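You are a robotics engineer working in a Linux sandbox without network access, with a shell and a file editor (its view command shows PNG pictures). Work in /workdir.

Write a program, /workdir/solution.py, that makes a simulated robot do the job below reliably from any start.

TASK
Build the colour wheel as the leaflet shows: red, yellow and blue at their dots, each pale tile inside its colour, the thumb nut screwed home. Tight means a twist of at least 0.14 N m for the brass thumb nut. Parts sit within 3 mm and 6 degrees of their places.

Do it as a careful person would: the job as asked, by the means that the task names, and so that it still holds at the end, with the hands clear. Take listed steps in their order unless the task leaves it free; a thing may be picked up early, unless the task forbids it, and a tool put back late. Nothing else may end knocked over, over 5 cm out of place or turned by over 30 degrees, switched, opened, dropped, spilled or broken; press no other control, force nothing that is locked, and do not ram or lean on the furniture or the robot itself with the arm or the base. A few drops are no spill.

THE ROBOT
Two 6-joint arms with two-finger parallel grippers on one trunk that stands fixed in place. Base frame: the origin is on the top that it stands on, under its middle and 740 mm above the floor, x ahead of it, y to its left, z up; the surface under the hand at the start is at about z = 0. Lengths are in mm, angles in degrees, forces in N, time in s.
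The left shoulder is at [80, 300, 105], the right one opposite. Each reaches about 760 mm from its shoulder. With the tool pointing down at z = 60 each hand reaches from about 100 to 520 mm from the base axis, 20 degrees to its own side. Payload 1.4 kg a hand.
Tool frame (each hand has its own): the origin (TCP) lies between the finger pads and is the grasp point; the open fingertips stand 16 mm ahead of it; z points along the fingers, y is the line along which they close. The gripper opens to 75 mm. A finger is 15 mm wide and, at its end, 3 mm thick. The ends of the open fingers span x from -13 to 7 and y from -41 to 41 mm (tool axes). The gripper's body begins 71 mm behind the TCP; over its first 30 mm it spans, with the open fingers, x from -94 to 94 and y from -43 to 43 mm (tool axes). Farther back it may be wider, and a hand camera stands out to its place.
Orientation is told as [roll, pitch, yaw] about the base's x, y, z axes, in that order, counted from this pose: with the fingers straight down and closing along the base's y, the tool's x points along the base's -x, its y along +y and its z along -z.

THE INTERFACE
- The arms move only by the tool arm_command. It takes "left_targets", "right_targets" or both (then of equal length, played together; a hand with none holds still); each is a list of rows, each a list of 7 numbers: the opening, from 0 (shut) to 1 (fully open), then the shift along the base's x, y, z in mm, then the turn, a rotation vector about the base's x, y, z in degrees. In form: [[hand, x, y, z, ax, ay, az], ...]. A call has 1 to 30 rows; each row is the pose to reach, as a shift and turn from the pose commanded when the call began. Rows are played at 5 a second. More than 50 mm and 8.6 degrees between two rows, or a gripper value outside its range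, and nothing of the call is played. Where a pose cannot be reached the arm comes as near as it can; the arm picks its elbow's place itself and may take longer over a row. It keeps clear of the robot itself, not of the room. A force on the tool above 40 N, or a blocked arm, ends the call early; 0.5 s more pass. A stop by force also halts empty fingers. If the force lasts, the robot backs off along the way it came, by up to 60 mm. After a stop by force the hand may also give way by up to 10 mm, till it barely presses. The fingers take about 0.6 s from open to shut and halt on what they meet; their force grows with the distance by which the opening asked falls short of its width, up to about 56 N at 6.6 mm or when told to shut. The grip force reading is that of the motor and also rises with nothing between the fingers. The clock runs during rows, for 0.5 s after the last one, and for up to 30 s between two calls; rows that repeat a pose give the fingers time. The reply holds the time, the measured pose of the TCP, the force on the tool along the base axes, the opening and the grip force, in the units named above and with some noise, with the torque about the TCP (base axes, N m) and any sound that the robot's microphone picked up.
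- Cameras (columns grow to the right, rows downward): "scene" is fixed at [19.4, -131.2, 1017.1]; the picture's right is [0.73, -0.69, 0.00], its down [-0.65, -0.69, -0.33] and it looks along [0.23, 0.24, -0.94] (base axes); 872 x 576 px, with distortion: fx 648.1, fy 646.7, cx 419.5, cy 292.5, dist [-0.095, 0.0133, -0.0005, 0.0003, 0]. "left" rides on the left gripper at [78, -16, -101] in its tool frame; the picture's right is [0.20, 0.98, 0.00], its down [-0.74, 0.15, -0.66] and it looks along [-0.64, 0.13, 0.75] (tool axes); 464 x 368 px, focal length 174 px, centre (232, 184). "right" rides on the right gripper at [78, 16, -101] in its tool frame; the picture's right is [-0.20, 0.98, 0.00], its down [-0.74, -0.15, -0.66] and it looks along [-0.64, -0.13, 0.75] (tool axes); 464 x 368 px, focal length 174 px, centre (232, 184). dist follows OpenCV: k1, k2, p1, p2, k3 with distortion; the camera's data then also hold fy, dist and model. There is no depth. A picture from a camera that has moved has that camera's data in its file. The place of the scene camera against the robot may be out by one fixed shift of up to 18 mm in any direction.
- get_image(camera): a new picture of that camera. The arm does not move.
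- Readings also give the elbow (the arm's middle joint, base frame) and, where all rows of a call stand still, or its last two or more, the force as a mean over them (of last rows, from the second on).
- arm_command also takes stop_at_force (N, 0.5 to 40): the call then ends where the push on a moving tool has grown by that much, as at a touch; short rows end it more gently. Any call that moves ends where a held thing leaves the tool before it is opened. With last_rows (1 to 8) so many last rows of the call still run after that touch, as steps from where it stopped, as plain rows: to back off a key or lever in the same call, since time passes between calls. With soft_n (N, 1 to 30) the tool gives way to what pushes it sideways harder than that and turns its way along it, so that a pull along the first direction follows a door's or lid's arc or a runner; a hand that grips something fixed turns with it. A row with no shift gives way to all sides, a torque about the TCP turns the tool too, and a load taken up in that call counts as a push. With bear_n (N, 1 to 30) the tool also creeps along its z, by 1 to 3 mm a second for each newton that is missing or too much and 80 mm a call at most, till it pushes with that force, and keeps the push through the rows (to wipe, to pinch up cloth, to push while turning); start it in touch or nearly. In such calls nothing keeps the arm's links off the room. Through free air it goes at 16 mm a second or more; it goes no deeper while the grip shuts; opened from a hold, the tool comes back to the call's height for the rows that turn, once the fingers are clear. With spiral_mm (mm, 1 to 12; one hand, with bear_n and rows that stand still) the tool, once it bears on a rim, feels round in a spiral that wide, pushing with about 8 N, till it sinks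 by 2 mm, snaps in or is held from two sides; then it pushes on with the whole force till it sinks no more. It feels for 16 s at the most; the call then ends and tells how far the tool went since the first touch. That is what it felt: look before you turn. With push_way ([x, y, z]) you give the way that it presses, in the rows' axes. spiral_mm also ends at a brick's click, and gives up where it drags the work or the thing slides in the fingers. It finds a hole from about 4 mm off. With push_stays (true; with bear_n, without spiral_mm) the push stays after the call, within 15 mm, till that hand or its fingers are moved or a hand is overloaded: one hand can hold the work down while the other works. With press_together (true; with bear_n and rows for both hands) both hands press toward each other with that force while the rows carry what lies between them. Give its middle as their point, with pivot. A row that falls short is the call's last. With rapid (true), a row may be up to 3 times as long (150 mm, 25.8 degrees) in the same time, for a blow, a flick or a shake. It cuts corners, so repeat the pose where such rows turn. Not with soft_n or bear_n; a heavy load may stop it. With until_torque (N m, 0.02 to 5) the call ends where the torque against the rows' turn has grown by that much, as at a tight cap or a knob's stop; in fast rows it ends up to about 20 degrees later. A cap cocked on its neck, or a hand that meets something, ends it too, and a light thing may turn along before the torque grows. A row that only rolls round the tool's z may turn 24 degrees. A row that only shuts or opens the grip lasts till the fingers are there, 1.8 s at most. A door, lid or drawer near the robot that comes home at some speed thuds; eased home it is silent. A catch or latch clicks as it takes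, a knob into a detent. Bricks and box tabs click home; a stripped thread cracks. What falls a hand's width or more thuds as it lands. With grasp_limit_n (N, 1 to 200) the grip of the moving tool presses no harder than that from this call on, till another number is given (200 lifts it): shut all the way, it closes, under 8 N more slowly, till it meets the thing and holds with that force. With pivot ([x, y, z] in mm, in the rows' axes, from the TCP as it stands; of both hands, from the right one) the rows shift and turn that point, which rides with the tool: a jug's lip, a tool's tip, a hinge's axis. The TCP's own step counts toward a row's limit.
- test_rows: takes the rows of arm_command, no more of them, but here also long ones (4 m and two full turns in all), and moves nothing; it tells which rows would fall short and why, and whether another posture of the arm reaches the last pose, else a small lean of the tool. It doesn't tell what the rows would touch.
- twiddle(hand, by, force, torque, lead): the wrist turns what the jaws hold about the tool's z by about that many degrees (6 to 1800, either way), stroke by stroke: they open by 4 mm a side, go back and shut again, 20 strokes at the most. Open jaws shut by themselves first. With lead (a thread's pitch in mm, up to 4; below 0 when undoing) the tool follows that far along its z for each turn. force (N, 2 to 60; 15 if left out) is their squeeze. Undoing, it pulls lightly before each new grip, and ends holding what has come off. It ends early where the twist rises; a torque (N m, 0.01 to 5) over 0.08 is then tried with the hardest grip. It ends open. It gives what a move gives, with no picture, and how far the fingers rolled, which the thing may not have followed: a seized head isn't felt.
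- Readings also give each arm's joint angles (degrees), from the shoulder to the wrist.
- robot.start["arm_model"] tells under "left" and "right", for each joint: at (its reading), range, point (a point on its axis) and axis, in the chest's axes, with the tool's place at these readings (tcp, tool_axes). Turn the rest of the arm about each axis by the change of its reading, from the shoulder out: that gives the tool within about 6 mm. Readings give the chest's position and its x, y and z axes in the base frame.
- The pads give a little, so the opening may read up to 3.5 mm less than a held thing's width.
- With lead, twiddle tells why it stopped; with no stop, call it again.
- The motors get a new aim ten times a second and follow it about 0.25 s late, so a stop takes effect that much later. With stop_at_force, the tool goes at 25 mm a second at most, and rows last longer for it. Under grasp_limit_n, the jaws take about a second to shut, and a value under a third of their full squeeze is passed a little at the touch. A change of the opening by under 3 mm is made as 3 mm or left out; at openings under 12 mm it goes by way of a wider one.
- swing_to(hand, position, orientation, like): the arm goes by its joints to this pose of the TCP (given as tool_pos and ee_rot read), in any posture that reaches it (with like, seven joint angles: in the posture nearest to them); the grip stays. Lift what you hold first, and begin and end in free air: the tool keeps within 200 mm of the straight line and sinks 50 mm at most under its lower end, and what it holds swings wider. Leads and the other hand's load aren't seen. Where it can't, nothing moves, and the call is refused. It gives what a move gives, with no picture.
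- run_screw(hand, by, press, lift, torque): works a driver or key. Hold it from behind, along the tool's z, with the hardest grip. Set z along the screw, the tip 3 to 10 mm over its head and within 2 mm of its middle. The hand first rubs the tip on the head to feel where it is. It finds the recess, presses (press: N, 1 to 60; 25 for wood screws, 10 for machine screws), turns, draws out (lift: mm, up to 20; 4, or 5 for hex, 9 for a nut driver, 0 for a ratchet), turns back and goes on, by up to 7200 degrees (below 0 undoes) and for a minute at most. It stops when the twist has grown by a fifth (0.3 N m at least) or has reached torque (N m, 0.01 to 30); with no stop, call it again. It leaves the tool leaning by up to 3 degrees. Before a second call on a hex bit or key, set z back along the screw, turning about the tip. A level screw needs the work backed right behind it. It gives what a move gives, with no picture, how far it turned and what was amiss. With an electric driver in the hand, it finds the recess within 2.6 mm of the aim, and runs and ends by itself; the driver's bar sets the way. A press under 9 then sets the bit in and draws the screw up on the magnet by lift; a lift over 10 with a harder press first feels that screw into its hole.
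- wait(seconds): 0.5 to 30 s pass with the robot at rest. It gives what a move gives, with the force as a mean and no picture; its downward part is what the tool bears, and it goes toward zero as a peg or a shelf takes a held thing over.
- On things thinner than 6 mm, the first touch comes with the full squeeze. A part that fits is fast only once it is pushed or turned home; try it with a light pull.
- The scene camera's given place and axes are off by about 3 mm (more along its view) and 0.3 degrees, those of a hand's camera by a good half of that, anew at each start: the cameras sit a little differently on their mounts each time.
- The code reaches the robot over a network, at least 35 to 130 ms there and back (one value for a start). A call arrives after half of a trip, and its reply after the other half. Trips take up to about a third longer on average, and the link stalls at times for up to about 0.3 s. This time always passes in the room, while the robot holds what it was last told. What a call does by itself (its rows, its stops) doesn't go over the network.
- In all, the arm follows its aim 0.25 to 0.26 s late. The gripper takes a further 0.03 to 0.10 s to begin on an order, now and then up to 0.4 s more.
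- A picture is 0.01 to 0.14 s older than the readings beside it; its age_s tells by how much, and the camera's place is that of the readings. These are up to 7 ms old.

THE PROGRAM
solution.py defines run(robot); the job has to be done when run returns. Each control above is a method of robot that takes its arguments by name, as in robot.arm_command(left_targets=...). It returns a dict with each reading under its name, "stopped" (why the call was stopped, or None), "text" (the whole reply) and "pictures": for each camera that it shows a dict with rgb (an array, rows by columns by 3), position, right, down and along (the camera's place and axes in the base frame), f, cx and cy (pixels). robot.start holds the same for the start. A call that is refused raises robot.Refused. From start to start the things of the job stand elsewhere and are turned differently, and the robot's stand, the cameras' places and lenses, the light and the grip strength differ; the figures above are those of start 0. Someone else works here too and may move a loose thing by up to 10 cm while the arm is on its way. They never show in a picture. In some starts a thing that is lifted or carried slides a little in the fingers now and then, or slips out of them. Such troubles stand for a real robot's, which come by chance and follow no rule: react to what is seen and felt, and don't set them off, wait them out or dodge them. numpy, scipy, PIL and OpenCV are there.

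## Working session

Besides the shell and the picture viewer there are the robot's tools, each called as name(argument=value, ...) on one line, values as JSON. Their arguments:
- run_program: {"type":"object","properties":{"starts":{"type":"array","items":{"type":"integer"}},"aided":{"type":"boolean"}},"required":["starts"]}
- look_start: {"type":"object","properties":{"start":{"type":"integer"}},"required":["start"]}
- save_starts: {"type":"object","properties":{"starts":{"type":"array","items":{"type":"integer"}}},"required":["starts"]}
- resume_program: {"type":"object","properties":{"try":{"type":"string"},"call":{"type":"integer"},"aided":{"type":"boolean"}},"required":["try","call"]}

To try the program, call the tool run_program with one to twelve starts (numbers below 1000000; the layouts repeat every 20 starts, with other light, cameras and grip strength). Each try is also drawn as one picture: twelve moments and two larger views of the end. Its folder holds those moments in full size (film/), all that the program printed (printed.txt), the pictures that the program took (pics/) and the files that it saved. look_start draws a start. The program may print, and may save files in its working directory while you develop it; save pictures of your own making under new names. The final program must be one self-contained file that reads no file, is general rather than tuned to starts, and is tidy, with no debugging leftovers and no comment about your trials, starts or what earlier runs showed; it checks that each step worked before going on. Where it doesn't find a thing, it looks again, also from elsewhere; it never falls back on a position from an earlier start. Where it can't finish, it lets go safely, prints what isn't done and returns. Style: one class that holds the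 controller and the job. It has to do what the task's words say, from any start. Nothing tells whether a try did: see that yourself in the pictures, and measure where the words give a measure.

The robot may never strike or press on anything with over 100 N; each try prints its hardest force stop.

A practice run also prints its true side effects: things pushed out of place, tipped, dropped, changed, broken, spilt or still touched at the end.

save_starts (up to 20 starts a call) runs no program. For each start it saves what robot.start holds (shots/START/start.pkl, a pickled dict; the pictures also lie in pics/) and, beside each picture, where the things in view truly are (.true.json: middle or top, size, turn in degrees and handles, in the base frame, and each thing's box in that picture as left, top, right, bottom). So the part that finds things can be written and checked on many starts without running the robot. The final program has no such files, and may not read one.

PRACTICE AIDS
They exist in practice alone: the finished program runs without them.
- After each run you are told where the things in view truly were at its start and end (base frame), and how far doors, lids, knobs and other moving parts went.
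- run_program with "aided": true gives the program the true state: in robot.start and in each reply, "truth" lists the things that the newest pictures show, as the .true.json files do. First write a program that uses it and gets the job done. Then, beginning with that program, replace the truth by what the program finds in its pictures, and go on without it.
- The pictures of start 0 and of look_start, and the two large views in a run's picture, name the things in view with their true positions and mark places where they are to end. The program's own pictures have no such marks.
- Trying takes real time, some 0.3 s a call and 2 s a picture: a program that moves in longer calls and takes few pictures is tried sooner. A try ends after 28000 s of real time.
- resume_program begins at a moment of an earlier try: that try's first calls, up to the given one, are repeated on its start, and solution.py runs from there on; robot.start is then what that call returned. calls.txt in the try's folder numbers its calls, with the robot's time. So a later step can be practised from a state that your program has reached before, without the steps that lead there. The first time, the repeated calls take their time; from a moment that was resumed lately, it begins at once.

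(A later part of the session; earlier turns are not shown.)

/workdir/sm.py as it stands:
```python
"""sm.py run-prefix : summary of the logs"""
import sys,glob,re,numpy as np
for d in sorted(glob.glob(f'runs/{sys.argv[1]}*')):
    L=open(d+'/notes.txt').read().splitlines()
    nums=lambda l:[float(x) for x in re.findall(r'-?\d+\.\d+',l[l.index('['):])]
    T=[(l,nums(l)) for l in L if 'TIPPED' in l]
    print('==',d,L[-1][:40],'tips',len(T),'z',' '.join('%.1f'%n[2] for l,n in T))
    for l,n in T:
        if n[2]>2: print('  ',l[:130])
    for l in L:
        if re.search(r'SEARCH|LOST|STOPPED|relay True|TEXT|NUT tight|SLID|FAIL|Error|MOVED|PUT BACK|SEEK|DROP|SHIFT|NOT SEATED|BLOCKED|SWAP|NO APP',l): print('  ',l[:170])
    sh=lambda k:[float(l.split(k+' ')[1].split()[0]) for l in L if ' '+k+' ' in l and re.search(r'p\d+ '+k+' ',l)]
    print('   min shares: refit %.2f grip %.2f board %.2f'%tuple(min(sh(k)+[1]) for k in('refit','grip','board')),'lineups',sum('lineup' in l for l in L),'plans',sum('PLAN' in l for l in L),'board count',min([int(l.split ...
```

run_program(starts=[57,46,49,21,23,44], aided=true)

```text
start 57: the program ran to its end; ended at 1691 s after 684 calls; force stops 0; side effects: none; picture: runs/014_start57/film.png
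truly, at the start (base frame, mm): colour wheel board middle [250.0, 53.0, 34.0], turned -89.0 degrees; large red tile middle [293.0, -176.0, 18.0], turned -87.0 degrees; large orange tile middle [383.0, 366.0, 18.0], turned -101.0 degrees; large yellow tile middle [203.0, 364.0, 18.0], turned 81.0 degrees; large green tile middle [196.0, -166.0, 18.0], turned -101.0 degrees; large blue tile middle [289.0, 361.0, 18.0], turned -75.0 degrees; large purple tile middle [393.0, -186.0, 18.0], turned 91.0 degrees; small pale red tile middle [198.0, 243.0, 18.0], turned -59.0 degrees; small pale orange tile middle [255.0, -267.0, 18.0], turned 0.0 degrees; small pale yellow tile middle [325.0, -272.0, 18.0], turned -175.0 degrees; small pale green tile middle [330.0, 249.0, 18.0], turned -109.0 degrees; small pale blue tile middle [185.0, -261.0, 18.0], turned -25.0 degrees; small pale purple tile middle [265.0, 243.0, 18.0], turned 71.0 degrees; wooden spacer middle [399.0, 245.0, 16.0], turned -89.0 degrees; black pointer middle [235.0, -323.0, 11.0], turned -95.0 degrees; brass thumb nut middle [383.0, -316.0, 11.0], turned 85.0 degrees
truly, at the end (base frame, mm): colour wheel board middle [249.0, 52.0, 34.0], turned -88.0 degrees; large red tile middle [324.0, 53.0, 25.0], turned -88.0 degrees; large orange tile middle [288.0, -12.0, 25.0], turned -148.0 degrees; large yellow tile middle [213.0, -14.0, 25.0], turned 152.0 degrees; large green tile middle [174.0, 50.0, 25.0], turned 92.0 degrees; large blue tile middle [210.0, 116.0, 25.0], turned 31.0 degrees; large purple tile middle [285.0, 118.0, 25.0], turned -28.0 degrees; small pale red tile middle [286.0, 53.0, 25.0], turned -88.0 degrees; small pale orange tile middle [268.0, 20.0, 25.0], turned -149.0 degrees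; small pale yellow tile middle [231.0, 20.0, 25.0], turned 152.0 degrees; small pale green tile middle [212.0, 51.0, 25.0], turned 92.0 degrees; small pale blue tile middle [230.0, 84.0, 25.0], turned 32.0 degrees; small pale purple tile middle [267.0, 85.0, 25.0], turned -29.0 degrees; wooden spacer middle [249.0, 52.0, 31.0], turned -148.0 degrees; black pointer middle [205.0, 79.0, 28.0], turned -140.0 degrees; brass thumb nut middle [383.0, -316.0, 11.0], turned 85.0 degrees
Stopped: the pointer doesn't go into its place
Not done: the pointer isn't in its place; the thumb nut isn't in its place; the thumb nut isn't tight
time 1691.3 placed 13

start 46: the program ran to its end; ended at 1036 s after 333 calls; force stops 0; side effects: none; picture: runs/014_start46/film.png
truly, at the start (base frame, mm): colour wheel board middle [268.0, 48.0, 34.0], turned -97.0 degrees; large red tile middle [293.0, -188.0, 18.0], turned -81.0 degrees; large orange tile middle [404.0, 381.0, 18.0], turned -102.0 degrees; large yellow tile middle [223.0, 381.0, 18.0], turned 80.0 degrees; large green tile middle [195.0, -189.0, 18.0], turned -95.0 degrees; large blue tile middle [310.0, 377.0, 18.0], turned -76.0 degrees; large purple tile middle [394.0, -186.0, 18.0], turned 97.0 degrees; small pale red tile middle [216.0, 261.0, 18.0], turned -60.0 degrees; small pale orange tile middle [266.0, -283.0, 18.0], turned 6.0 degrees; small pale yellow tile middle [336.0, -279.0, 18.0], turned -169.0 degrees; small pale green tile middle [349.0, 264.0, 18.0], turned -110.0 degrees; small pale blue tile middle [196.0, -285.0, 18.0], turned -19.0 degrees; small pale purple tile middle [284.0, 260.0, 18.0], turned 70.0 degrees; wooden spacer middle [418.0, 260.0, 16.0], turned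 -90.0 degrees; black pointer middle [252.0, -340.0, 11.0], turned -89.0 degrees; brass thumb nut middle [399.0, -317.0, 11.0], turned 91.0 degrees
truly, at the end (base frame, mm): colour wheel board middle [268.0, 48.0, 34.0], turned -97.0 degrees; large red tile middle [342.0, 38.0, 25.0], turned -97.0 degrees; large orange tile middle [404.0, 381.0, 18.0], turned -102.0 degrees; large yellow tile middle [224.0, -12.0, 25.0], turned 143.0 degrees; large green tile middle [82.0, 1.0, 12.0], turned 122.0 degrees; large blue tile middle [239.0, 117.0, 25.0], turned 23.0 degrees; large purple tile middle [313.0, 107.0, 25.0], turned -37.0 degrees; small pale red tile middle [216.0, 262.0, 18.0], turned -60.0 degrees; small pale orange tile middle [266.0, -283.0, 18.0], turned 6.0 degrees; small pale yellow tile middle [336.0, -279.0, 18.0], turned -169.0 degrees; small pale green tile middle [349.0, 264.0, 18.0], turned -110.0 degrees; small pale blue tile middle [195.0, -285.0, 18.0], turned -19.0 degrees; small pale purple tile middle [284.0, 260.0, 18.0], turned 70.0 degrees; wooden spacer middle [418.0, 260.0, 16.0], turned -90.0 degrees; black pointer middle [252.0, -340.0, 11.0], turned -89.0 degrees; brass thumb nut middle [399.0, -317.0, 11.0], turned 91.0 degrees
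Stopped: the large green tile can't be found
Not done: the large green tile isn't in its place; the large orange tile isn't in its place; the pale blue tile isn't in its place; the pale yellow tile isn't in its place; the pale red tile isn't in its place; the pale purple tile isn't in its place; the pale green tile isn't in its place; the pale orange tile isn't in its place; the spacer isn't in its place; the pointer isn't in its place; the thumb nut isn't in its place; the thumb nut isn't tight
time 1036.0 placed 4

start 49: the program ran to its end; ended at 1544 s after 668 calls; force stops 0; side effects: none; picture: runs/014_start49/film.png
truly, at the start (base frame, mm): colour wheel board middle [358.0, -6.0, 34.0], turned -88.0 degrees; large red tile middle [348.0, -247.0, 18.0], turned -175.0 degrees; large orange tile middle [437.0, 319.0, 18.0], turned -103.0 degrees; large yellow tile middle [257.0, 322.0, 18.0], turned 79.0 degrees; large green tile middle [245.0, -213.0, 18.0], turned -101.0 degrees; large blue tile middle [343.0, 316.0, 18.0], turned -77.0 degrees; large purple tile middle [443.0, -232.0, 18.0], turned 91.0 degrees; small pale red tile middle [248.0, 202.0, 18.0], turned -61.0 degrees; small pale orange tile middle [305.0, -314.0, 18.0], turned 0.0 degrees; small pale yellow tile middle [375.0, -318.0, 18.0], turned -175.0 degrees; small pale green tile middle [381.0, 203.0, 18.0], turned -111.0 degrees; small pale blue tile middle [235.0, -308.0, 18.0], turned -25.0 degrees; small pale purple tile middle [316.0, 199.0, 18.0], turned 69.0 degrees; wooden spacer middle [450.0, 198.0, 16.0], turned -91.0 degrees; black pointer middle [286.0, -370.0, 11.0], turned -95.0 degrees; brass thumb nut middle [434.0, -362.0, 11.0], turned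 85.0 degrees
truly, at the end (base frame, mm): colour wheel board middle [357.0, -7.0, 34.0], turned -88.0 degrees; large red tile middle [431.0, -5.0, 25.0], turned -88.0 degrees; large orange tile middle [397.0, -71.0, 25.0], turned -148.0 degrees; large yellow tile middle [322.0, -72.0, 25.0], turned 152.0 degrees; large green tile middle [283.0, -10.0, 25.0], turned 92.0 degrees; large blue tile middle [318.0, 56.0, 25.0], turned 32.0 degrees; large purple tile middle [393.0, 58.0, 25.0], turned -28.0 degrees; small pale red tile middle [395.0, -6.0, 25.0], turned -88.0 degrees; small pale orange tile middle [377.0, -39.0, 25.0], turned -148.0 degrees; small pale yellow tile middle [340.0, -40.0, 25.0], turned 152.0 degrees; small pale green tile middle [321.0, -9.0, 25.0], turned 91.0 degrees; small pale blue tile middle [337.0, 24.0, 25.0], turned 32.0 degrees; small pale purple tile middle [375.0, 25.0, 25.0], turned -28.0 degrees; wooden spacer middle [357.0, -7.0, 31.0], turned -148.0 degrees; black pointer middle [358.0, -8.0, 50.0], turned -148.0 degrees; brass thumb nut middle [357.0, -7.0, 65.0], turned -34.0 degrees
The colour wheel is built and its nut is tight.
time 1544.3 placed 15

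start 21: the program ran to its end; ended at 398 s after 180 calls; force stops 0; side effects: none; picture: runs/014_start21/film.png
truly, at the start (base frame, mm): colour wheel board middle [339.0, -5.0, 34.0], turned -91.0 degrees; large red tile middle [333.0, -225.0, 18.0], turned -77.0 degrees; large orange tile middle [442.0, 314.0, 18.0], turned -111.0 degrees; large yellow tile middle [264.0, 343.0, 18.0], turned 71.0 degrees; large green tile middle [235.0, -233.0, 18.0], turned -91.0 degrees; large blue tile middle [349.0, 325.0, 18.0], turned -85.0 degrees; large purple tile middle [433.0, -216.0, 18.0], turned 101.0 degrees; small pale red tile middle [238.0, 226.0, 18.0], turned -69.0 degrees; small pale orange tile middle [312.0, -321.0, 18.0], turned 10.0 degrees; small pale yellow tile middle [382.0, -313.0, 18.0], turned -165.0 degrees; small pale green tile middle [370.0, 208.0, 18.0], turned -119.0 degrees; small pale blue tile middle [242.0, -328.0, 18.0], turned -15.0 degrees; small pale purple tile middle [305.0, 214.0, 18.0], turned 61.0 degrees; wooden spacer middle [437.0, 192.0, 16.0], turned -99.0 degrees; black pointer middle [303.0, -380.0, 11.0], turned -85.0 degrees; brass thumb nut middle [447.0, -346.0, 11.0], turned 95.0 degrees
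truly, at the end (base frame, mm): colour wheel board middle [339.0, -6.0, 34.0], turned -91.0 degrees; large red tile middle [413.0, -8.0, 25.0], turned -91.0 degrees; large orange tile middle [442.0, 314.0, 18.0], turned -111.0 degrees; large yellow tile middle [300.0, -70.0, 25.0], turned 149.0 degrees; large blue tile middle [303.0, 60.0, 25.0], turned 28.0 degrees; large purple tile middle [434.0, -218.0, 18.0], turned 102.0 degrees; small pale red tile middle [238.0, 226.0, 18.0], turned -69.0 degrees; small pale orange tile middle [312.0, -321.0, 18.0], turned 10.0 degrees; small pale yellow tile middle [382.0, -313.0, 18.0], turned -165.0 degrees; small pale green tile middle [370.0, 208.0, 18.0], turned -119.0 degrees; small pale blue tile middle [242.0, -328.0, 18.0], turned -15.0 degrees; small pale purple tile middle [305.0, 214.0, 18.0], turned 61.0 degrees; wooden spacer middle [437.0, 192.0, 16.0], turned -99.0 degrees; black pointer middle [303.0, -380.0, 11.0], turned -85.0 degrees; brass thumb nut middle [447.0, -346.0, 11.0], turned 95.0 degrees; tile and pointer tray middle [339.0, -284.0, 7.0], turned -85.0 degrees
Stopped: the rows must be a list of 1 to 30 entries
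Not done: the large purple tile isn't in its place; the large green tile isn't in its place; the large orange tile isn't in its place; the pale blue tile isn't in its place; the pale yellow tile isn't in its place; the pale red tile isn't in its place; the pale purple tile isn't in its place; the pale green tile isn't in its place; the pale orange tile isn't in its place; the spacer isn't in its place; the pointer isn't in its place; the thumb nut isn't in its place; the thumb nut isn't tight
time 398.4 placed 3

start 23: the program ran to its end; ended at 1437 s after 647 calls; force stops 0; side effects: none; picture: runs/014_start23/film.png
truly, at the start (base frame, mm): colour wheel board middle [335.0, -5.0, 34.0], turned -88.0 degrees; large red tile middle [329.0, -221.0, 18.0], turned -78.0 degrees; large orange tile middle [444.0, 326.0, 18.0], turned -103.0 degrees; large yellow tile middle [263.0, 330.0, 18.0], turned 79.0 degrees; large green tile middle [231.0, -226.0, 18.0], turned -92.0 degrees; large blue tile middle [350.0, 324.0, 18.0], turned -77.0 degrees; large purple tile middle [429.0, -215.0, 18.0], turned 100.0 degrees; small pale red tile middle [254.0, 210.0, 18.0], turned -61.0 degrees; small pale orange tile middle [305.0, -317.0, 18.0], turned 9.0 degrees; small pale yellow tile middle [375.0, -311.0, 18.0], turned -166.0 degrees; small pale green tile middle [387.0, 211.0, 18.0], turned -111.0 degrees; small pale blue tile middle [235.0, -322.0, 18.0], turned -16.0 degrees; small pale purple tile middle [322.0, 207.0, 18.0], turned 69.0 degrees; wooden spacer middle [456.0, 205.0, 16.0], turned -91.0 degrees; black pointer middle [294.0, -375.0, 11.0], turned -86.0 degrees; brass thumb nut middle [439.0, -345.0, 11.0], turned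 94.0 degrees
truly, at the end (base frame, mm): colour wheel board middle [333.0, -7.0, 34.0], turned -88.0 degrees; large red tile middle [408.0, -4.0, 25.0], turned -87.0 degrees; large orange tile middle [374.0, -70.0, 25.0], turned -148.0 degrees; large yellow tile middle [299.0, -73.0, 25.0], turned 152.0 degrees; large green tile middle [259.0, -10.0, 25.0], turned 92.0 degrees; large blue tile middle [294.0, 56.0, 25.0], turned 32.0 degrees; large purple tile middle [368.0, 58.0, 25.0], turned -28.0 degrees; small pale red tile middle [371.0, -6.0, 25.0], turned -88.0 degrees; small pale orange tile middle [353.0, -38.0, 25.0], turned -147.0 degrees; small pale yellow tile middle [316.0, -39.0, 25.0], turned 152.0 degrees; small pale green tile middle [297.0, -8.0, 25.0], turned 92.0 degrees; small pale blue tile middle [314.0, 24.0, 25.0], turned 32.0 degrees; small pale purple tile middle [351.0, 26.0, 25.0], turned -28.0 degrees; wooden spacer middle [333.0, -7.0, 31.0], turned -148.0 degrees; black pointer middle [334.0, -7.0, 50.0], turned -148.0 degrees; brass thumb nut middle [333.0, -7.0, 65.0], turned -54.0 degrees
The colour wheel is built and its nut is tight.
time 1436.5 placed 15

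start 44: the program ran to its end; ended at 1300 s after 535 calls; force stops 0; side effects: none; picture: runs/014_start44/film.png
truly, at the start (base frame, mm): colour wheel board middle [349.0, 107.0, 34.0], turned -97.0 degrees; large red tile middle [350.0, -142.0, 18.0], turned -84.0 degrees; large orange tile middle [454.0, 431.0, 18.0], turned -102.0 degrees; large yellow tile middle [273.0, 431.0, 18.0], turned 80.0 degrees; large green tile middle [252.0, -138.0, 18.0], turned -98.0 degrees; large blue tile middle [360.0, 409.0, 18.0], turned 117.0 degrees; large purple tile middle [451.0, -147.0, 18.0], turned 94.0 degrees; small pale red tile middle [266.0, 311.0, 18.0], turned -60.0 degrees; small pale orange tile middle [317.0, -236.0, 18.0], turned 3.0 degrees; small pale yellow tile middle [387.0, -236.0, 18.0], turned -172.0 degrees; small pale green tile middle [399.0, 314.0, 18.0], turned -110.0 degrees; small pale blue tile middle [247.0, -233.0, 18.0], turned -22.0 degrees; small pale purple tile middle [334.0, 310.0, 18.0], turned 70.0 degrees; wooden spacer middle [468.0, 310.0, 16.0], turned -90.0 degrees; black pointer middle [300.0, -292.0, 11.0], turned -92.0 degrees; brass thumb nut middle [448.0, -277.0, 11.0], turned 88.0 degrees
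truly, at the end (base frame, mm): colour wheel board middle [292.0, 126.0, 34.0], turned -98.0 degrees; large red tile middle [366.0, 116.0, 25.0], turned -98.0 degrees; large orange tile middle [319.0, 57.0, 25.0], turned -158.0 degrees; large yellow tile middle [246.0, 68.0, 25.0], turned 142.0 degrees; large green tile middle [219.0, 137.0, 25.0], turned 82.0 degrees; large blue tile middle [265.0, 195.0, 25.0], turned 21.0 degrees; large purple tile middle [339.0, 184.0, 25.0], turned -38.0 degrees; small pale red tile middle [329.0, 121.0, 25.0], turned -98.0 degrees; small pale orange tile middle [321.0, -111.0, 16.0], turned 61.0 degrees; small pale yellow tile middle [270.0, 97.0, 25.0], turned 141.0 degrees; small pale green tile middle [255.0, 132.0, 25.0], turned 81.0 degrees; small pale blue tile middle [278.0, 160.0, 25.0], turned 21.0 degrees; small pale purple tile middle [315.0, 155.0, 25.0], turned -39.0 degrees; wooden spacer middle [468.0, 310.0, 16.0], turned -90.0 degrees; black pointer middle [300.0, -292.0, 11.0], turned -92.0 degrees; brass thumb nut middle [448.0, -277.0, 11.0], turned 88.0 degrees
Stopped: the pale orange tile doesn't go into its place
Not done: the pale orange tile isn't in its place; the spacer isn't in its place; the pointer isn't in its place; the thumb nut isn't in its place; the thumb nut isn't tight
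time 1300.1 placed 11
```

```bash
cd /workdir && python3 sm.py 014 | cut -c1-130 | grep -v -E "STOPPED SIM|relay True|SEARCH|PUT BACK|min shares"; grep -v "ease miss" runs/014_start21/notes.txt | tail -22 | cut -c1-170
```

```text
== runs/014_start21  398.4 c177 p59 END real 470.16 tips 3 z 0.0 -0.5 -0.7
    131.8 c57 p23 DROP large blue tile [342.40 279.80 86.10]
    135.9 c59 p24 LOST large blue tile 0.00 [341.23 280.34 59.47]
    245.9 c107 p38 DROP large yellow tile [299.40 -66.80 120.90]
    253.6 c109 p39 LOST large yellow tile 0.00 [300.00 -75.89 92.58]
    385.9 c172 p59 FAIL the rows must be a list of 1 to 30 entries
== runs/014_start23 1436.5 c644 p175 END real 1893.62 tips 13 z 0.7 0.1 0.3 0.4 0.2 0.4 1.4 0.0 -0.4 -0.5 -0.4 -0.1 -0.7
    192.2 c81 p31 DROP large yellow tile [312.40 -52.50 37.30]
    199.6 c83 p31 LOST large yellow tile 0.00 [304.86 -66.93 24.22]
    327.2 c135 p46 DROP large red tile [414.60 -35.50 117.00]
    332.2 c137 p47 LOST large red tile 0.00 [413.26 -30.63 91.73]
    513.9 c212 p70 SHIFT BOARD 51.30
    541.7 c224 p74 BOARD LOST
    676.7 c288 p96 DROP pale red tile [376.50 8.50 52.20]
    681.4 c290 p97 LOST pale red tile 0.00 [378.19 -4.41 28.76]
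    988.3 c424 p138 SHIFT BOARD 41.94
   1016.6 c437 p142 BOARD LOST
   1425.5 c639 p174 NUT tight True [0.17 0.18 0.19 0.22 0.32] 0.06
== runs/014_start44 1300.1 c533 p170 END real 1589.25 tips 11 z 0.2 0.0 -0.8 0.4 -0.2 -0.6 0.1 -0.4 -0.4 -0.5 0.5
    444.5 c178 p62 DROP large green tile [216.70 45.60 112.30]
    451.3 c180 p63 LOST large green tile 0.00 [220.45 71.44 86.23]
    812.5 c342 p115 SHIFT BOARD 39.20
    833.5 c351 p118 DROP pale orange tile [317.80 -104.80 101.60]
    839.4 c353 p119 LOST pale orange tile 0.00 [318.53 -106.39 73.27]
    895.8 c374 p127 LOST pale orange tile 0.00 [307.95 84.49 8.90]
    926.3 c386 p130 LOST pale orange tile 0.00 [308.27 84.51 17.19]
    953.2 c397 p133 LOST pale orange tile 0.00 [310.77 84.11 10.25]
    976.7 c407 p136 LOST pale orange tile 0.00 [318.18 84.26 8.43]
   1002.5 c419 p140 LOST pale orange tile 0.00 [310.25 80.42 7.80]
   1030.6 c431 p143 LOST pale orange tile 0.00 [305.86 89.03 21.38]
   1070.2 c447 p147 LOST pale orange tile 0.00 [310.34 91.77 16.05]
   1113.7 c464 p152 LOST pale orange tile 0.00 [305.47 85.96 8.74]
   1149.1 c478 p156 LOST pale orange tile 0.00 [308.70 86.21 8.34]
   1188.0 c492 p160 LOST pale orange tile 0.00 [307.20 95.36 8.68]
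   1221.1 c505 p164 LOST pale orange tile 0.00 [309.53 85.04 8.81]
   1257.3 c518 p167 LOST pale orange tile 0.00 [305.88 92.95 14.54]
   1292.7 c530 p170 LOST pale orange tile 0.00 [307.08 85.27 10.60]
   1295.4 c532 p170 FAIL the pale orange tile doesn't go into its place
== runs/014_start46 1036.0 c331 p118 END real 1287.63 tips 4 z -0.2 0.3 -0.3 -0.6
    163.2 c71 p29 DROP large blue tile [310.30 364.00 79.70]
    166.9 c73 p30 LOST large blue tile 0.00 [306.81 366.41 53.09]
    377.8 c163 p58 SHIFT BOARD 65.65
    402.4 c173 p61 DROP large green tile [133.50 15.70 119.60]
    407.8 c175 p62 LOST large green tile 0.00 [144.66 8.33 91.09]
   1027.7 c330 p118 FAIL the large green tile can't be found
== runs/014_start49 1544.3 c664 p201 END real 1963.12 tips 12 z -0.9 -0.3 -0.7 1.2 0.0 0.0 -0.7 -0.7 -1.0 -1.0 -0.6 -0.5
     54.5 c24 p10   saw large orange tile 0.97 [442.12 317.89 1.46] -12.26 [23.31 0.72 0.69 0.00] 0.04 SWAP
    160.6 c68 p27 MOVED large yellow tile
    175.0 c76 p30 DROP large yellow tile [307.40 183.60 92.20]
    179.6 c78 p31 LOST large yellow tile 0.00 [311.20 185.89 64.24]
    509.5 c214 p81 DROP large orange tile [442.60 191.80 94.80]
    513.6 c216 p82 LOST large orange tile 0.00 [443.21 192.04 63.88]
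    520.7 c219 p82 TEXT time_s: 520.7 | left_tool_pos: [443.0, 190.7, 98.8] | left_ee_rot: [-2.5, 1.5, -9.5] | left_force: [-3.5, 
    633.3 c266 p96 DROP pale blue tile [344.30 -74.70 117.40]
    638.2 c268 p97 LOST pale blue tile 0.00 [343.33 -71.16 91.99]
    664.3 c276 p99 MOVED pale blue tile
    920.9 c385 p138 DROP pale green tile [381.80 199.40 78.60]
    924.4 c387 p139 LOST pale green tile 0.00 [379.20 201.30 50.89]
   1536.8 c660 p200 NUT tight True [0.16 0.18 0.20 0.24 0.35] 0.05
== runs/014_start57 1691.3 c680 p222 END real 2091.43 tips 14 z -0.2 0.6 -0.4 -0.2 -0.2 -1.4 -0.3 -0.3 -0.9 -1.0 14.5 14.4 -0.3 -0
    744.1 c327 p112 TIPPED pale green tile [-7.14 0.38 14.49 0.39 2.23 -0.64]
    767.3 c339 p117 TIPPED pale green tile [-2.25 -0.75 14.38 0.38 1.31 -0.19]
    341.8 c145 p52 DROP large orange tile [386.70 369.90 52.70]
    345.0 c147 p53 LOST large orange tile 0.00 [384.24 367.51 23.40]
    488.8 c213 p74 DROP pale yellow tile [226.90 32.90 121.70]
    495.4 c215 p75 LOST pale yellow tile 0.00 [230.26 18.12 91.72]
    532.3 c230 p80 LOST pale yellow tile 0.00 [226.16 -2.98 20.70]
    720.6 c316 p107 DROP pale green tile [208.70 49.80 59.50]
    786.6 c347 p118 MOVED pale green tile
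    962.3 c425 p144 DROP pointer [236.10 70.50 92.70]
    968.4 c427 p144 LOST pointer 0.00 [246.56 56.94 76.32]
   1017.6 c448 p149 MOVED pointer
   1184.6 c510 p164 TEXT time_s: 1184.6 | left_tool_pos: [84.8, -37.7, 75.9] | left_ee_rot: [-0.6, 0.0, -19.3] | left_force: [0.0,
   1185.7 c512 p165 TEXT time_s: 1185.7 | left_tool_pos: [84.8, -37.9, 75.9] | left_ee_rot: [-0.6, 0.0, -19.3] | left_force: [-0.1
   1186.5 c513 p165 TEXT time_s: 1186.5 | left_tool_pos: [84.8, -37.9, 76.0] | left_ee_rot: [-0.6, 0.0, -19.3] | left_force: [0.1,
   1187.5 c515 p166 TEXT time_s: 1187.5 | left_tool_pos: [84.7, -38.0, 76.0] | left_ee_rot: [-0.6, 0.0, -19.3] | left_force: [0.3,
   1188.5 c517 p167 TEXT time_s: 1188.5 | left_tool_pos: [84.7, -38.0, 76.0] | left_ee_rot: [-0.7, 0.0, -19.3] | left_force: [-0.7
   1188.5 c518 p168 NO APPROACH
   1277.2 c553 p178 MOVED pointer
   1342.7 c575 p184 LOST pointer 13.00 [249.74 49.53 72.15]
   1618.8 c658 p215 BLOCKED 14.53
   1636.6 c664 p217 BLOCKED 14.33
   1658.8 c671 p219 BLOCKED 12.27
   1662.5 c673 p220 MOVED pointer
   1685.0 c679 p222 MOVED pointer
   1685.0 c679 p222 FAIL the pointer doesn't go into its place
 332.5 c146 p50 PLAN large red tile right cost 0.21 yaw -60.00 lean 0.00 relay False
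 344.8 c149 p51 refit 0.98 125 [0.87 -0.92 -2.07] z 0.97 tilt 1.10 [359.27 0.66 0.79 0.00] 0.02
 348.2 c151 p52 refit 0.94 121 [-0.02 0.76 -0.49] z 0.49 tilt 0.68 [358.89 0.65 0.79 0.00] 0.02
 352.2 c153 p52 shut 11.50 touched True z 1.62 seen 0.49 off [-1.17 -0.67 0.01]
 353.6 c155 p53 grip 0.94 84 change [-1.52 1.83 -0.22 -0.02 -0.18 0.40] at [2.35 -0.41 26.21] loose 0.94 [2.13 -0.41 26.66] [-0.37 -0.40 -0.38] true dz 2.2 tilt 1
 357.2 c157 p54 grip 0.93 84 change [-1.62 1.82 -0.14 0.19 -0.04 0.28] at [2.39 -0.50 26.13] loose 0.92 [2.21 -0.45 26.72] [-0.10 0.23 -0.32] true dz 4.3 tilt 10
 357.2 c157 p54 board 0.99 469 [337.64 -4.11 18.32] [-0.23 -0.05 -1.46]
 357.2 c157 p54 lineup [10.22 -3.82 63.47 1.19 0.21 0.44]
 362.7 c160 p55 grip 0.95 83 change [-1.50 1.88 -0.37 0.00 -0.01 0.08] at [2.38 -0.37 26.36] loose 0.99 [2.02 -0.44 27.36] [0.39 -0.03 -0.07] true dz 4.5 tilt 10
 362.7 c160 p55 board 0.98 397 [337.60 -3.73 18.55] [-0.23 -0.07 -1.60]
 362.7 c160 p55 lineup [-0.14 -0.73 0.84 -0.29 0.02 0.07]
 369.4 c161 p55 TIPPED large red tile [-0.53 -0.55 -0.67 -0.36 -0.07 0.03]
 372.1 c164 p56 board 0.99 484 [336.86 -4.69 18.59] [-0.30 0.01 -1.50]
 372.1 c164 p56 seated large red tile 0.86 123 [0.52 -0.72 -0.12 -0.12 -0.15 -0.93] 0.04 
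 372.1 c164 p56 CHECKPOINT before large purple tile
 372.1 c164 p56 PLAN large purple tile right cost 0.36 yaw 90.00 lean 0.00 relay False
 377.1 c166 p57 refit 0.95 111 [0.62 -0.82 -0.03] z 0.07 tilt 1.34 [268.48 0.51 0.72 0.00] 0.00
 380.6 c168 p58 refit 0.91 106 [0.06 0.12 -0.31] z -0.24 tilt 1.21 [269.18 0.51 0.70 0.00] 0.01
 384.6 c170 p58 shut 11.50 touched True z 0.82 seen -0.24 off [1.86 0.66 -0.18]
 385.9 c172 p59 grip 0.95 82 change [0.50 -2.77 -0.21 0.17 0.13 4.11] at [2.11 -0.50 26.39] loose 0.96 [1.75 -0.54 27.20] [-0.66 -0.76 -4.30] true dz 3.0 tilt 0
 385.9 c172 p59 FAIL the rows must be a list of 1 to 30 entries
 398.4 c177 p59 END real 470.16
```

```bash
cd /workdir && grep -E "p[0-9]+ board " runs/014_start44/notes.txt | awk '{x=$7; gsub(/\[/,"",x); if ((x-p)^2>4) print; p=x}' | cut -c1-120; grep -E "BOARD|SEEK" runs/014_start44/notes.txt; grep -v -E "ease miss|STOPPED" runs/014_start44/notes.txt | awk '$1>=833 && $1<=900' | cut -c1-150; echo; grep -v -E "ease miss|STOPPED|TEXT|fallen\?|  saw |board " runs/014_start57/notes.txt | awk '$1>=940 && $1<=1400' | cut -c1-150
```

```text
   8.4 c4 p2 board 0.99 760 [294.89 119.60 19.93] [0.29 -0.29 -9.85]
  72.7 c31 p13 board 0.98 671 [295.43 125.05 20.39] [0.51 0.35 -7.53]
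 196.6 c80 p33 board 0.98 690 [292.43 121.54 19.15] [0.32 0.04 -8.00]
 595.0 c249 p86 board 0.99 278 [298.30 124.69 20.52] [0.24 0.03 -7.18]
 680.9 c281 p95 board 0.98 235 [293.57 120.52 19.35] [-0.30 0.16 -7.65]
 812.5 c342 p115 SHIFT BOARD 39.20
 833.5 c351 p118 grip 0.92 83 change [-3.31 0.33 -0.04 -0.13 0.25 1.16] at [3.46 0.33 26.05] loose 0.96 [3.09 0.25 27.77] [0.34 3.17 -0.29] true dz 0.
 833.5 c351 p118 DROP pale orange tile [317.80 -104.80 101.60]
 839.4 c353 p119 PUT BACK pale orange tile
 839.4 c353 p119 LOST pale orange tile 0.00 [318.53 -106.39 73.27]
 842.3 c355 p119 SEARCH pale orange tile
 871.3 c364 p123   fallen? 0.81 0.81 [306.24 84.45 13.36] [4.51 -6.74 -69.18] 1.76
 871.3 c364 p123   fallen? 0.74 0.80 [306.01 84.26 12.72] [-3.10 -2.87 -69.02] 1.45
 871.3 c364 p123   fallen? 0.69 0.69 [305.89 84.12 13.10] [-4.77 -2.37 -68.95] 1.32
 871.3 c364 p123 PLAN pale orange tile left cost 3.66 yaw -60.00 lean 0.00 relay True
 881.8 c366 p124 refit 0.72 117 [1.86 3.95 -2.71] z 11.26 tilt 25.01 [30.07 0.42 0.56 0.00] 0.61
 885.8 c368 p125 refit 0.67 88 [-0.57 -5.16 -6.04] z 4.67 tilt 14.20 [28.71 0.35 0.44 0.00] 2.13
 888.9 c370 p126 refit 0.72 92 [-1.55 -0.19 1.89] z 6.13 tilt 3.92 [29.26 0.30 0.46 0.00] 3.91
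 891.7 c372 p127 refit 0.71 97 [-2.23 1.18 4.90] z 10.85 tilt 4.97 [29.19 0.33 0.43 0.00] 2.91
 895.8 c374 p127 shut 0.00 touched True z 8.89 seen 10.85 off [-1.00 0.64 0.01]
 895.8 c374 p127 LOST pale orange tile 0.00 [307.95 84.49 8.90]
 898.6 c376 p127 SEARCH pale orange tile

 943.3 c414 p139 shut 24.80 touched True z 2.25 seen 0.26 off [-0.27 0.19 1.73]
 945.0 c416 p140 grip 0.99 96 change [0.72 0.24 -0.36 0.21 -0.38 -0.08] at [0.45 -0.24 17.64] loose 0.97 [-0.45 -0.54 19.42] [0.59 1.63 0.24] true dz 
 952.9 c419 p141 grip 0.59 96 change [-1.28 0.55 -0.11 0.09 -0.16 -0.43] at [-1.55 -0.54 17.38] loose 0.72 [-1.20 -0.62 20.77] [-0.09 2.16 0.33] true 
 952.9 c419 p141 lineup [-0.46 1.05 17.24 0.02 0.15 -0.79]
 956.3 c421 p142 grip 0.68 96 change [0.92 0.25 -0.33 0.10 -0.36 -0.07] at [0.65 -0.25 17.61] loose 0.75 [-1.56 -0.55 20.72] [-0.42 1.30 0.14] true dz
 956.3 c421 p142 lineup [1.61 -1.99 -4.15 -0.49 -0.63 0.89]
 959.3 c423 p143 grip 0.70 96 change [0.90 0.07 -0.30 0.09 -0.32 -0.02] at [0.63 -0.07 17.58] loose 0.75 [-1.03 -0.54 20.29] [0.01 1.62 0.22] true dz 
 959.3 c423 p143 lineup [2.82 -0.10 -3.57 -0.40 0.19 0.04]
 962.3 c425 p144 grip 0.70 96 change [0.96 0.10 -0.31 0.07 -0.37 -0.09] at [0.69 -0.10 17.58] loose 0.71 [-1.36 -0.58 20.65] [0.11 2.04 0.26] true dz 
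 962.3 c425 p144 lineup [0.96 0.66 -0.70 0.06 0.34 -0.32]
 962.3 c425 p144 DROP pointer [236.10 70.50 92.70]
 967.2 c426 p144 SLIPPED pointer 26.00 [-4.74 -2.19 25.40 -0.19 -0.58 -0.19]
 968.4 c427 p144 PUT BACK pointer
 968.4 c427 p144 LOST pointer 0.00 [246.56 56.94 76.32]
 971.7 c429 p144 SEARCH pointer
 981.5 c432 p145 PLAN pointer left cost 3.82 yaw 180.00 lean 0.00 relay True
 988.1 c434 p146 refit 0.79 117 [-0.12 1.06 5.16] z 40.92 tilt 0.65 [291.34 0.02 0.27 0.00] 0.00
 991.8 c436 p147 refit 0.83 117 [0.07 -0.92 -0.76] z 40.16 tilt 1.08 [220.31 0.03 0.23 0.00] 0.00
1002.0 c440 p147 shut 25.00 touched False z 40.16 seen 40.16 off [-0.89 -0.17 1.14]
1003.7 c442 p148 grip 0.82 96 change [-0.46 -0.61 -0.03 0.07 -0.05 0.17] at [-1.36 0.61 17.88] loose 0.79 [-1.34 0.59 17.92] [0.26 0.18 -0.18] true dz
1015.4 c446 p148 PLAN pointer left cost 0.19 yaw 180.00 lean 0.00 relay False
1017.6 c448 p149 refit 0.59 117 [-1.92 0.70 4.68] z 8.68 tilt 1.07 [2.69 0.06 0.24 0.00] 0.00
1017.6 c448 p149 MOVED pointer
1017.6 c448 p149 SEARCH pointer
1033.8 c452 p150 PLAN pointer right cost 0.26 yaw 0.00 lean 0.00 relay False
1037.8 c454 p151 refit 0.73 117 [-0.29 -2.05 4.87] z 8.69 tilt 0.94 [20.19 0.09 0.23 0.00] 0.00
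1041.3 c456 p152 refit 0.74 117 [-1.45 0.43 1.41] z 10.09 tilt 1.14 [23.42 0.09 0.23 0.00] 0.00
1051.4 c460 p152 shut 25.00 touched False z 10.09 seen 10.09 off [0.30 -0.21 3.41]
1053.0 c462 p153 grip 0.62 94 change [0.65 -0.41 0.00 -0.14 -0.56 -0.27] at [-0.94 -0.40 15.59] loose 0.84 [-2.32 -0.27 15.73] [-0.18 -6.06 -0.57] tru
1058.1 c464 p154 grip 0.71 95 change [1.40 -0.09 0.01 0.02 -0.33 -0.22] at [-1.70 -0.08 15.57] loose 0.80 [-2.84 -0.40 16.95] [-0.02 -6.31 -0.60] true
1058.1 c464 p154 lineup [4.15 3.06 16.12 -0.20 -0.22 0.28]
1061.5 c466 p155 grip 0.64 95 change [2.87 -0.20 0.05 -0.09 -0.36 -0.09] at [-3.17 -0.19 15.53] loose 0.79 [-3.01 -0.41 16.96] [0.13 -6.27 -0.58] true
1061.5 c466 p155 lineup [-1.23 -0.73 -2.98 0.24 -0.13 0.31]
1068.4 c467 p155 SLIPPED pointer 26.00 [1.87 -0.32 15.46 -0.18 -0.58 0.14]
1072.6 c468 p155 LOWERED pointer [2.68 -0.65 9.37 -1.19 -0.56 0.35]
1077.5 c471 p156 grip 0.64 95 change [1.82 -0.15 -0.01 -0.08 -0.39 -0.16] at [-2.11 -0.14 15.59] loose 0.81 [-2.81 -0.44 16.96] [0.30 -6.08 -0.54] tru
1077.5 c471 p156 lineup [-1.70 0.04 -0.06 -0.11 -0.11 -0.21]
1084.3 c472 p156 SLIPPED pointer 26.00 [2.07 0.05 15.44 0.11 -0.49 0.07]
1088.5 c473 p156 LOWERED pointer [2.68 -0.30 9.53 -1.01 -0.55 0.08]
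1090.6 c474 p156 PUT BACK pointer
1101.4 c478 p156 PLAN pointer left cost 0.59 yaw 0.00 lean 0.00 relay False
1112.0 c481 p157 refit 0.68 117 [-0.80 -3.36 1.87] z 5.87 tilt 1.06 [239.20 0.01 0.28 0.00] 0.00
1115.9 c483 p158 refit 0.50 116 [0.11 -0.57 1.98] z 7.85 tilt 1.15 [244.36 0.03 0.28 0.00] 0.00
1122.9 c486 p158 shut 25.00 touched True z 3.95 seen 5.87 off [-0.44 -1.25 0.68]
1124.6 c488 p159 grip 0.55 96 change [1.70 1.14 0.04 -0.03 -0.07 -0.99] at [-1.26 1.14 18.30] loose 0.78 [-1.49 1.40 13.92] [-0.38 -8.93 1.25] true dz
1130.0 c490 p160 grip 0.51 96 change [1.09 0.87 0.15 -0.14 0.03 -0.55] at [-0.66 0.87 18.19] loose 0.72 [0.58 0.72 11.79] [0.45 -6.93 0.60] true dz 18
1130.0 c490 p160 lineup [-4.11 -2.73 10.39 -0.17 1.71 0.11]
1133.2 c492 p161 grip 0.49 96 change [-1.52 0.72 0.02 0.04 -0.02 -0.71] at [1.96 0.71 18.29] loose 0.76 [0.36 0.81 12.07] [0.51 -7.04 0.65] true dz 19
1133.2 c492 p161 lineup [-2.22 0.88 0.11 -0.05 0.03 0.08]
1136.2 c494 p162 grip 0.56 97 change [0.90 0.81 0.14 -0.08 0.11 -0.57] at [-0.47 0.82 18.19] loose 0.74 [0.45 0.77 11.92] [0.07 -7.25 0.67] true dz 19
1136.2 c494 p162 lineup [2.18 -0.57 0.67 -0.21 0.06 0.26]
1139.2 c496 p163 grip 0.51 97 change [0.91 0.78 0.16 -0.12 0.10 -0.55] at [-0.47 0.78 18.17] loose 0.74 [0.64 0.71 11.71] [0.58 -7.00 0.65] true dz 20
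1139.2 c496 p163 lineup [-1.52 -0.27 -0.25 -0.12 0.34 0.18]
1146.0 c497 p163 SLIPPED pointer 26.00 [0.73 -0.24 17.93 -0.03 -0.34 0.02]
1150.3 c498 p163 LOWERED pointer [1.96 -0.06 12.37 0.22 -1.42 -0.08]
1155.0 c501 p164 grip 0.54 97 change [0.81 0.79 0.15 -0.16 0.07 -0.50] at [-0.37 0.79 18.18] loose 0.71 [0.66 0.69 11.73] [0.52 -7.12 0.61] true dz 21
1155.0 c501 p164 lineup [-0.36 -1.03 0.79 -0.09 -0.29 -0.31]
1161.8 c502 p164 SLIPPED pointer 26.00 [0.63 -0.55 17.40 -0.08 -0.41 -0.08]
1166.0 c503 p164 LOWERED pointer [1.44 -0.60 12.25 -0.03 -1.21 0.11]
1167.8 c504 p164 PUT BACK pointer
1181.7 c509 p164 PLAN pointer left cost 3.18 yaw 180.00 lean 0.00 relay False
1184.6 c511 p165 refit 0.73 109 [-0.67 -5.12 3.54] z 6.04 tilt 0.46 [25.89 0.10 0.20 0.00] 0.00
1186.5 c514 p166 refit 0.76 108 [-0.90 1.00 2.02] z 8.06 tilt 0.49 [24.04 0.13 0.20 0.00] 0.00
1187.5 c516 p167 refit 0.77 109 [-0.27 0.70 1.18] z 9.25 tilt 0.54 [23.75 0.13 0.19 0.00] 0.00
1188.5 c518 p168 refit 0.80 109 [-0.17 0.29 0.61] z 9.86 tilt 0.48 [19.73 0.13 0.22 0.00] 0.00
1188.5 c518 p168 NO APPROACH
1188.5 c518 p168 PLAN pointer right cost 3.26 yaw 0.00 lean 0.00 relay False
1198.8 c521 p169 refit 0.81 117 [0.45 5.47 0.64] z 10.50 tilt 0.56 [20.23 0.11 0.29 0.00] 0.00
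1202.5 c523 p170 refit 0.79 117 [-0.21 -0.06 -0.20] z 10.30 tilt 0.98 [22.19 0.11 0.24 0.00] 0.00
1212.5 c527 p170 shut 24.80 touched False z 10.30 seen 10.30 off [0.55 0.84 1.56]
1214.2 c529 p171 grip 0.71 95 change [0.84 -0.26 -0.01 -0.16 -0.57 0.01] at [-1.39 -0.26 17.44] loose 0.83 [-3.01 -0.25 18.03] [-0.10 -5.59 -0.67] tru
1219.2 c531 p172 grip 0.69 95 change [3.46 -0.20 -0.02 -0.11 -0.32 0.03] at [-4.01 -0.19 17.44] loose 0.80 [-3.60 -0.43 19.08] [0.74 -6.02 -0.67] true
1219.2 c531 p172 lineup [4.05 1.02 15.26 -0.08 -0.40 -0.28]
1222.6 c533 p173 grip 0.66 95 change [1.75 -0.07 -0.05 -0.18 -0.34 0.07] at [-2.30 -0.07 17.48] loose 0.75 [-4.53 -0.41 19.13] [0.45 -3.68 -0.45] true
1222.6 c533 p173 lineup [-3.98 -0.65 -4.61 0.38 0.20 0.11]
1225.6 c535 p174 grip 0.63 95 change [1.78 -0.05 -0.02 -0.13 -0.35 0.17] at [-2.32 -0.05 17.44] loose 0.78 [-3.47 -0.37 18.73] [0.66 -6.41 -0.79] true
1225.6 c535 p174 lineup [-1.59 1.14 -4.17 0.47 0.10 -0.09]
1228.6 c537 p175 grip 0.63 95 change [1.78 -0.12 -0.06 -0.16 -0.32 0.15] at [-2.33 -0.12 17.49] loose 0.80 [-3.41 -0.41 18.92] [0.60 -6.02 -0.74] true
1228.6 c537 p175 lineup [0.94 1.46 1.68 0.36 0.57 0.69]
1235.5 c538 p175 SLIPPED pointer 26.00 [-0.68 -0.48 22.94 -0.56 -0.23 -0.05]
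1239.8 c541 p176 grip 0.63 95 change [1.81 -0.12 -0.01 -0.12 -0.31 0.07] at [-2.36 -0.11 17.43] loose 0.77 [-3.55 -0.47 19.27] [0.53 -6.05 -0.71] true
1239.8 c541 p176 lineup [-2.59 -0.89 3.88 -0.42 -0.71 -0.45]
1242.8 c543 p177 grip 0.66 95 change [1.71 -0.07 -0.01 -0.11 -0.30 0.09] at [-2.26 -0.07 17.44] loose 0.82 [-3.15 -0.37 18.58] [0.72 -5.98 -0.71] true
1242.8 c543 p177 lineup [-1.52 0.09 1.29 -0.02 -0.28 0.05]
1249.6 c544 p177 SLIPPED pointer 26.00 [0.62 0.06 13.32 0.24 -0.22 0.23]
1253.9 c545 p177 LOWERED pointer [1.21 -0.20 9.95 -0.98 -0.48 0.23]
1255.9 c546 p177 PUT BACK pointer
1266.7 c550 p177 PLAN pointer left cost 3.67 yaw 0.00 lean 0.00 relay False
1277.2 c553 p178 refit 0.62 117 [-0.76 -3.53 2.94] z 6.94 tilt 1.08 [263.89 0.02 0.29 0.00] 0.00
1277.2 c553 p178 MOVED pointer
1277.2 c553 p178 SEARCH pointer
1289.1 c556 p179 PLAN pointer left cost 6.18 yaw 180.00 lean 0.00 relay False
1305.5 c560 p180 refit 0.66 116 [-11.38 -5.26 2.15] z 6.36 tilt 1.43 [16.89 0.06 0.25 0.00] 0.00
1312.0 c563 p181 refit 0.61 117 [1.13 1.58 3.38] z 9.74 tilt 0.84 [340.15 0.05 0.24 0.00] 0.00
1319.0 c566 p181 shut 24.10 touched True z 6.06 seen 6.36 off [-0.16 -0.56 1.38]
1320.7 c568 p182 grip 0.39 94 change [-0.94 -1.09 0.15 0.19 -0.04 2.76] at [-1.10 1.10 17.47] loose 0.92 [5.76 0.80 10.55] [0.08 6.76 -5.09] true dz 1
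1326.3 c570 p183 grip 0.60 94 change [-0.76 -1.84 0.19 0.21 -0.13 3.66] at [-0.91 1.84 17.43] loose 0.85 [4.64 1.04 12.33] [0.35 6.97 -5.14] true dz 2
1326.3 c570 p183 lineup [-0.52 2.31 11.25 0.02 -0.85 -0.24]
1329.5 c572 p184 grip 0.60 94 change [-0.81 -1.86 0.18 0.21 -0.13 3.67] at [-0.97 1.86 17.44] loose 0.85 [4.47 1.06 12.38] [0.27 6.72 -5.08] true dz 1
1329.5 c572 p184 lineup [1.30 -0.72 -1.90 0.22 -0.53 0.13]
1336.3 c573 p184 SLIPPED pointer 26.00 [-1.12 0.49 15.53 -0.05 0.06 -0.20]
1340.6 c574 p184 LOWERED pointer [-1.56 0.37 11.28 -0.32 1.37 -0.19]
1342.7 c575 p184 PUT BACK pointer
1342.7 c575 p184 LOST pointer 13.00 [249.74 49.53 72.15]
1345.5 c577 p184 SEARCH pointer
```

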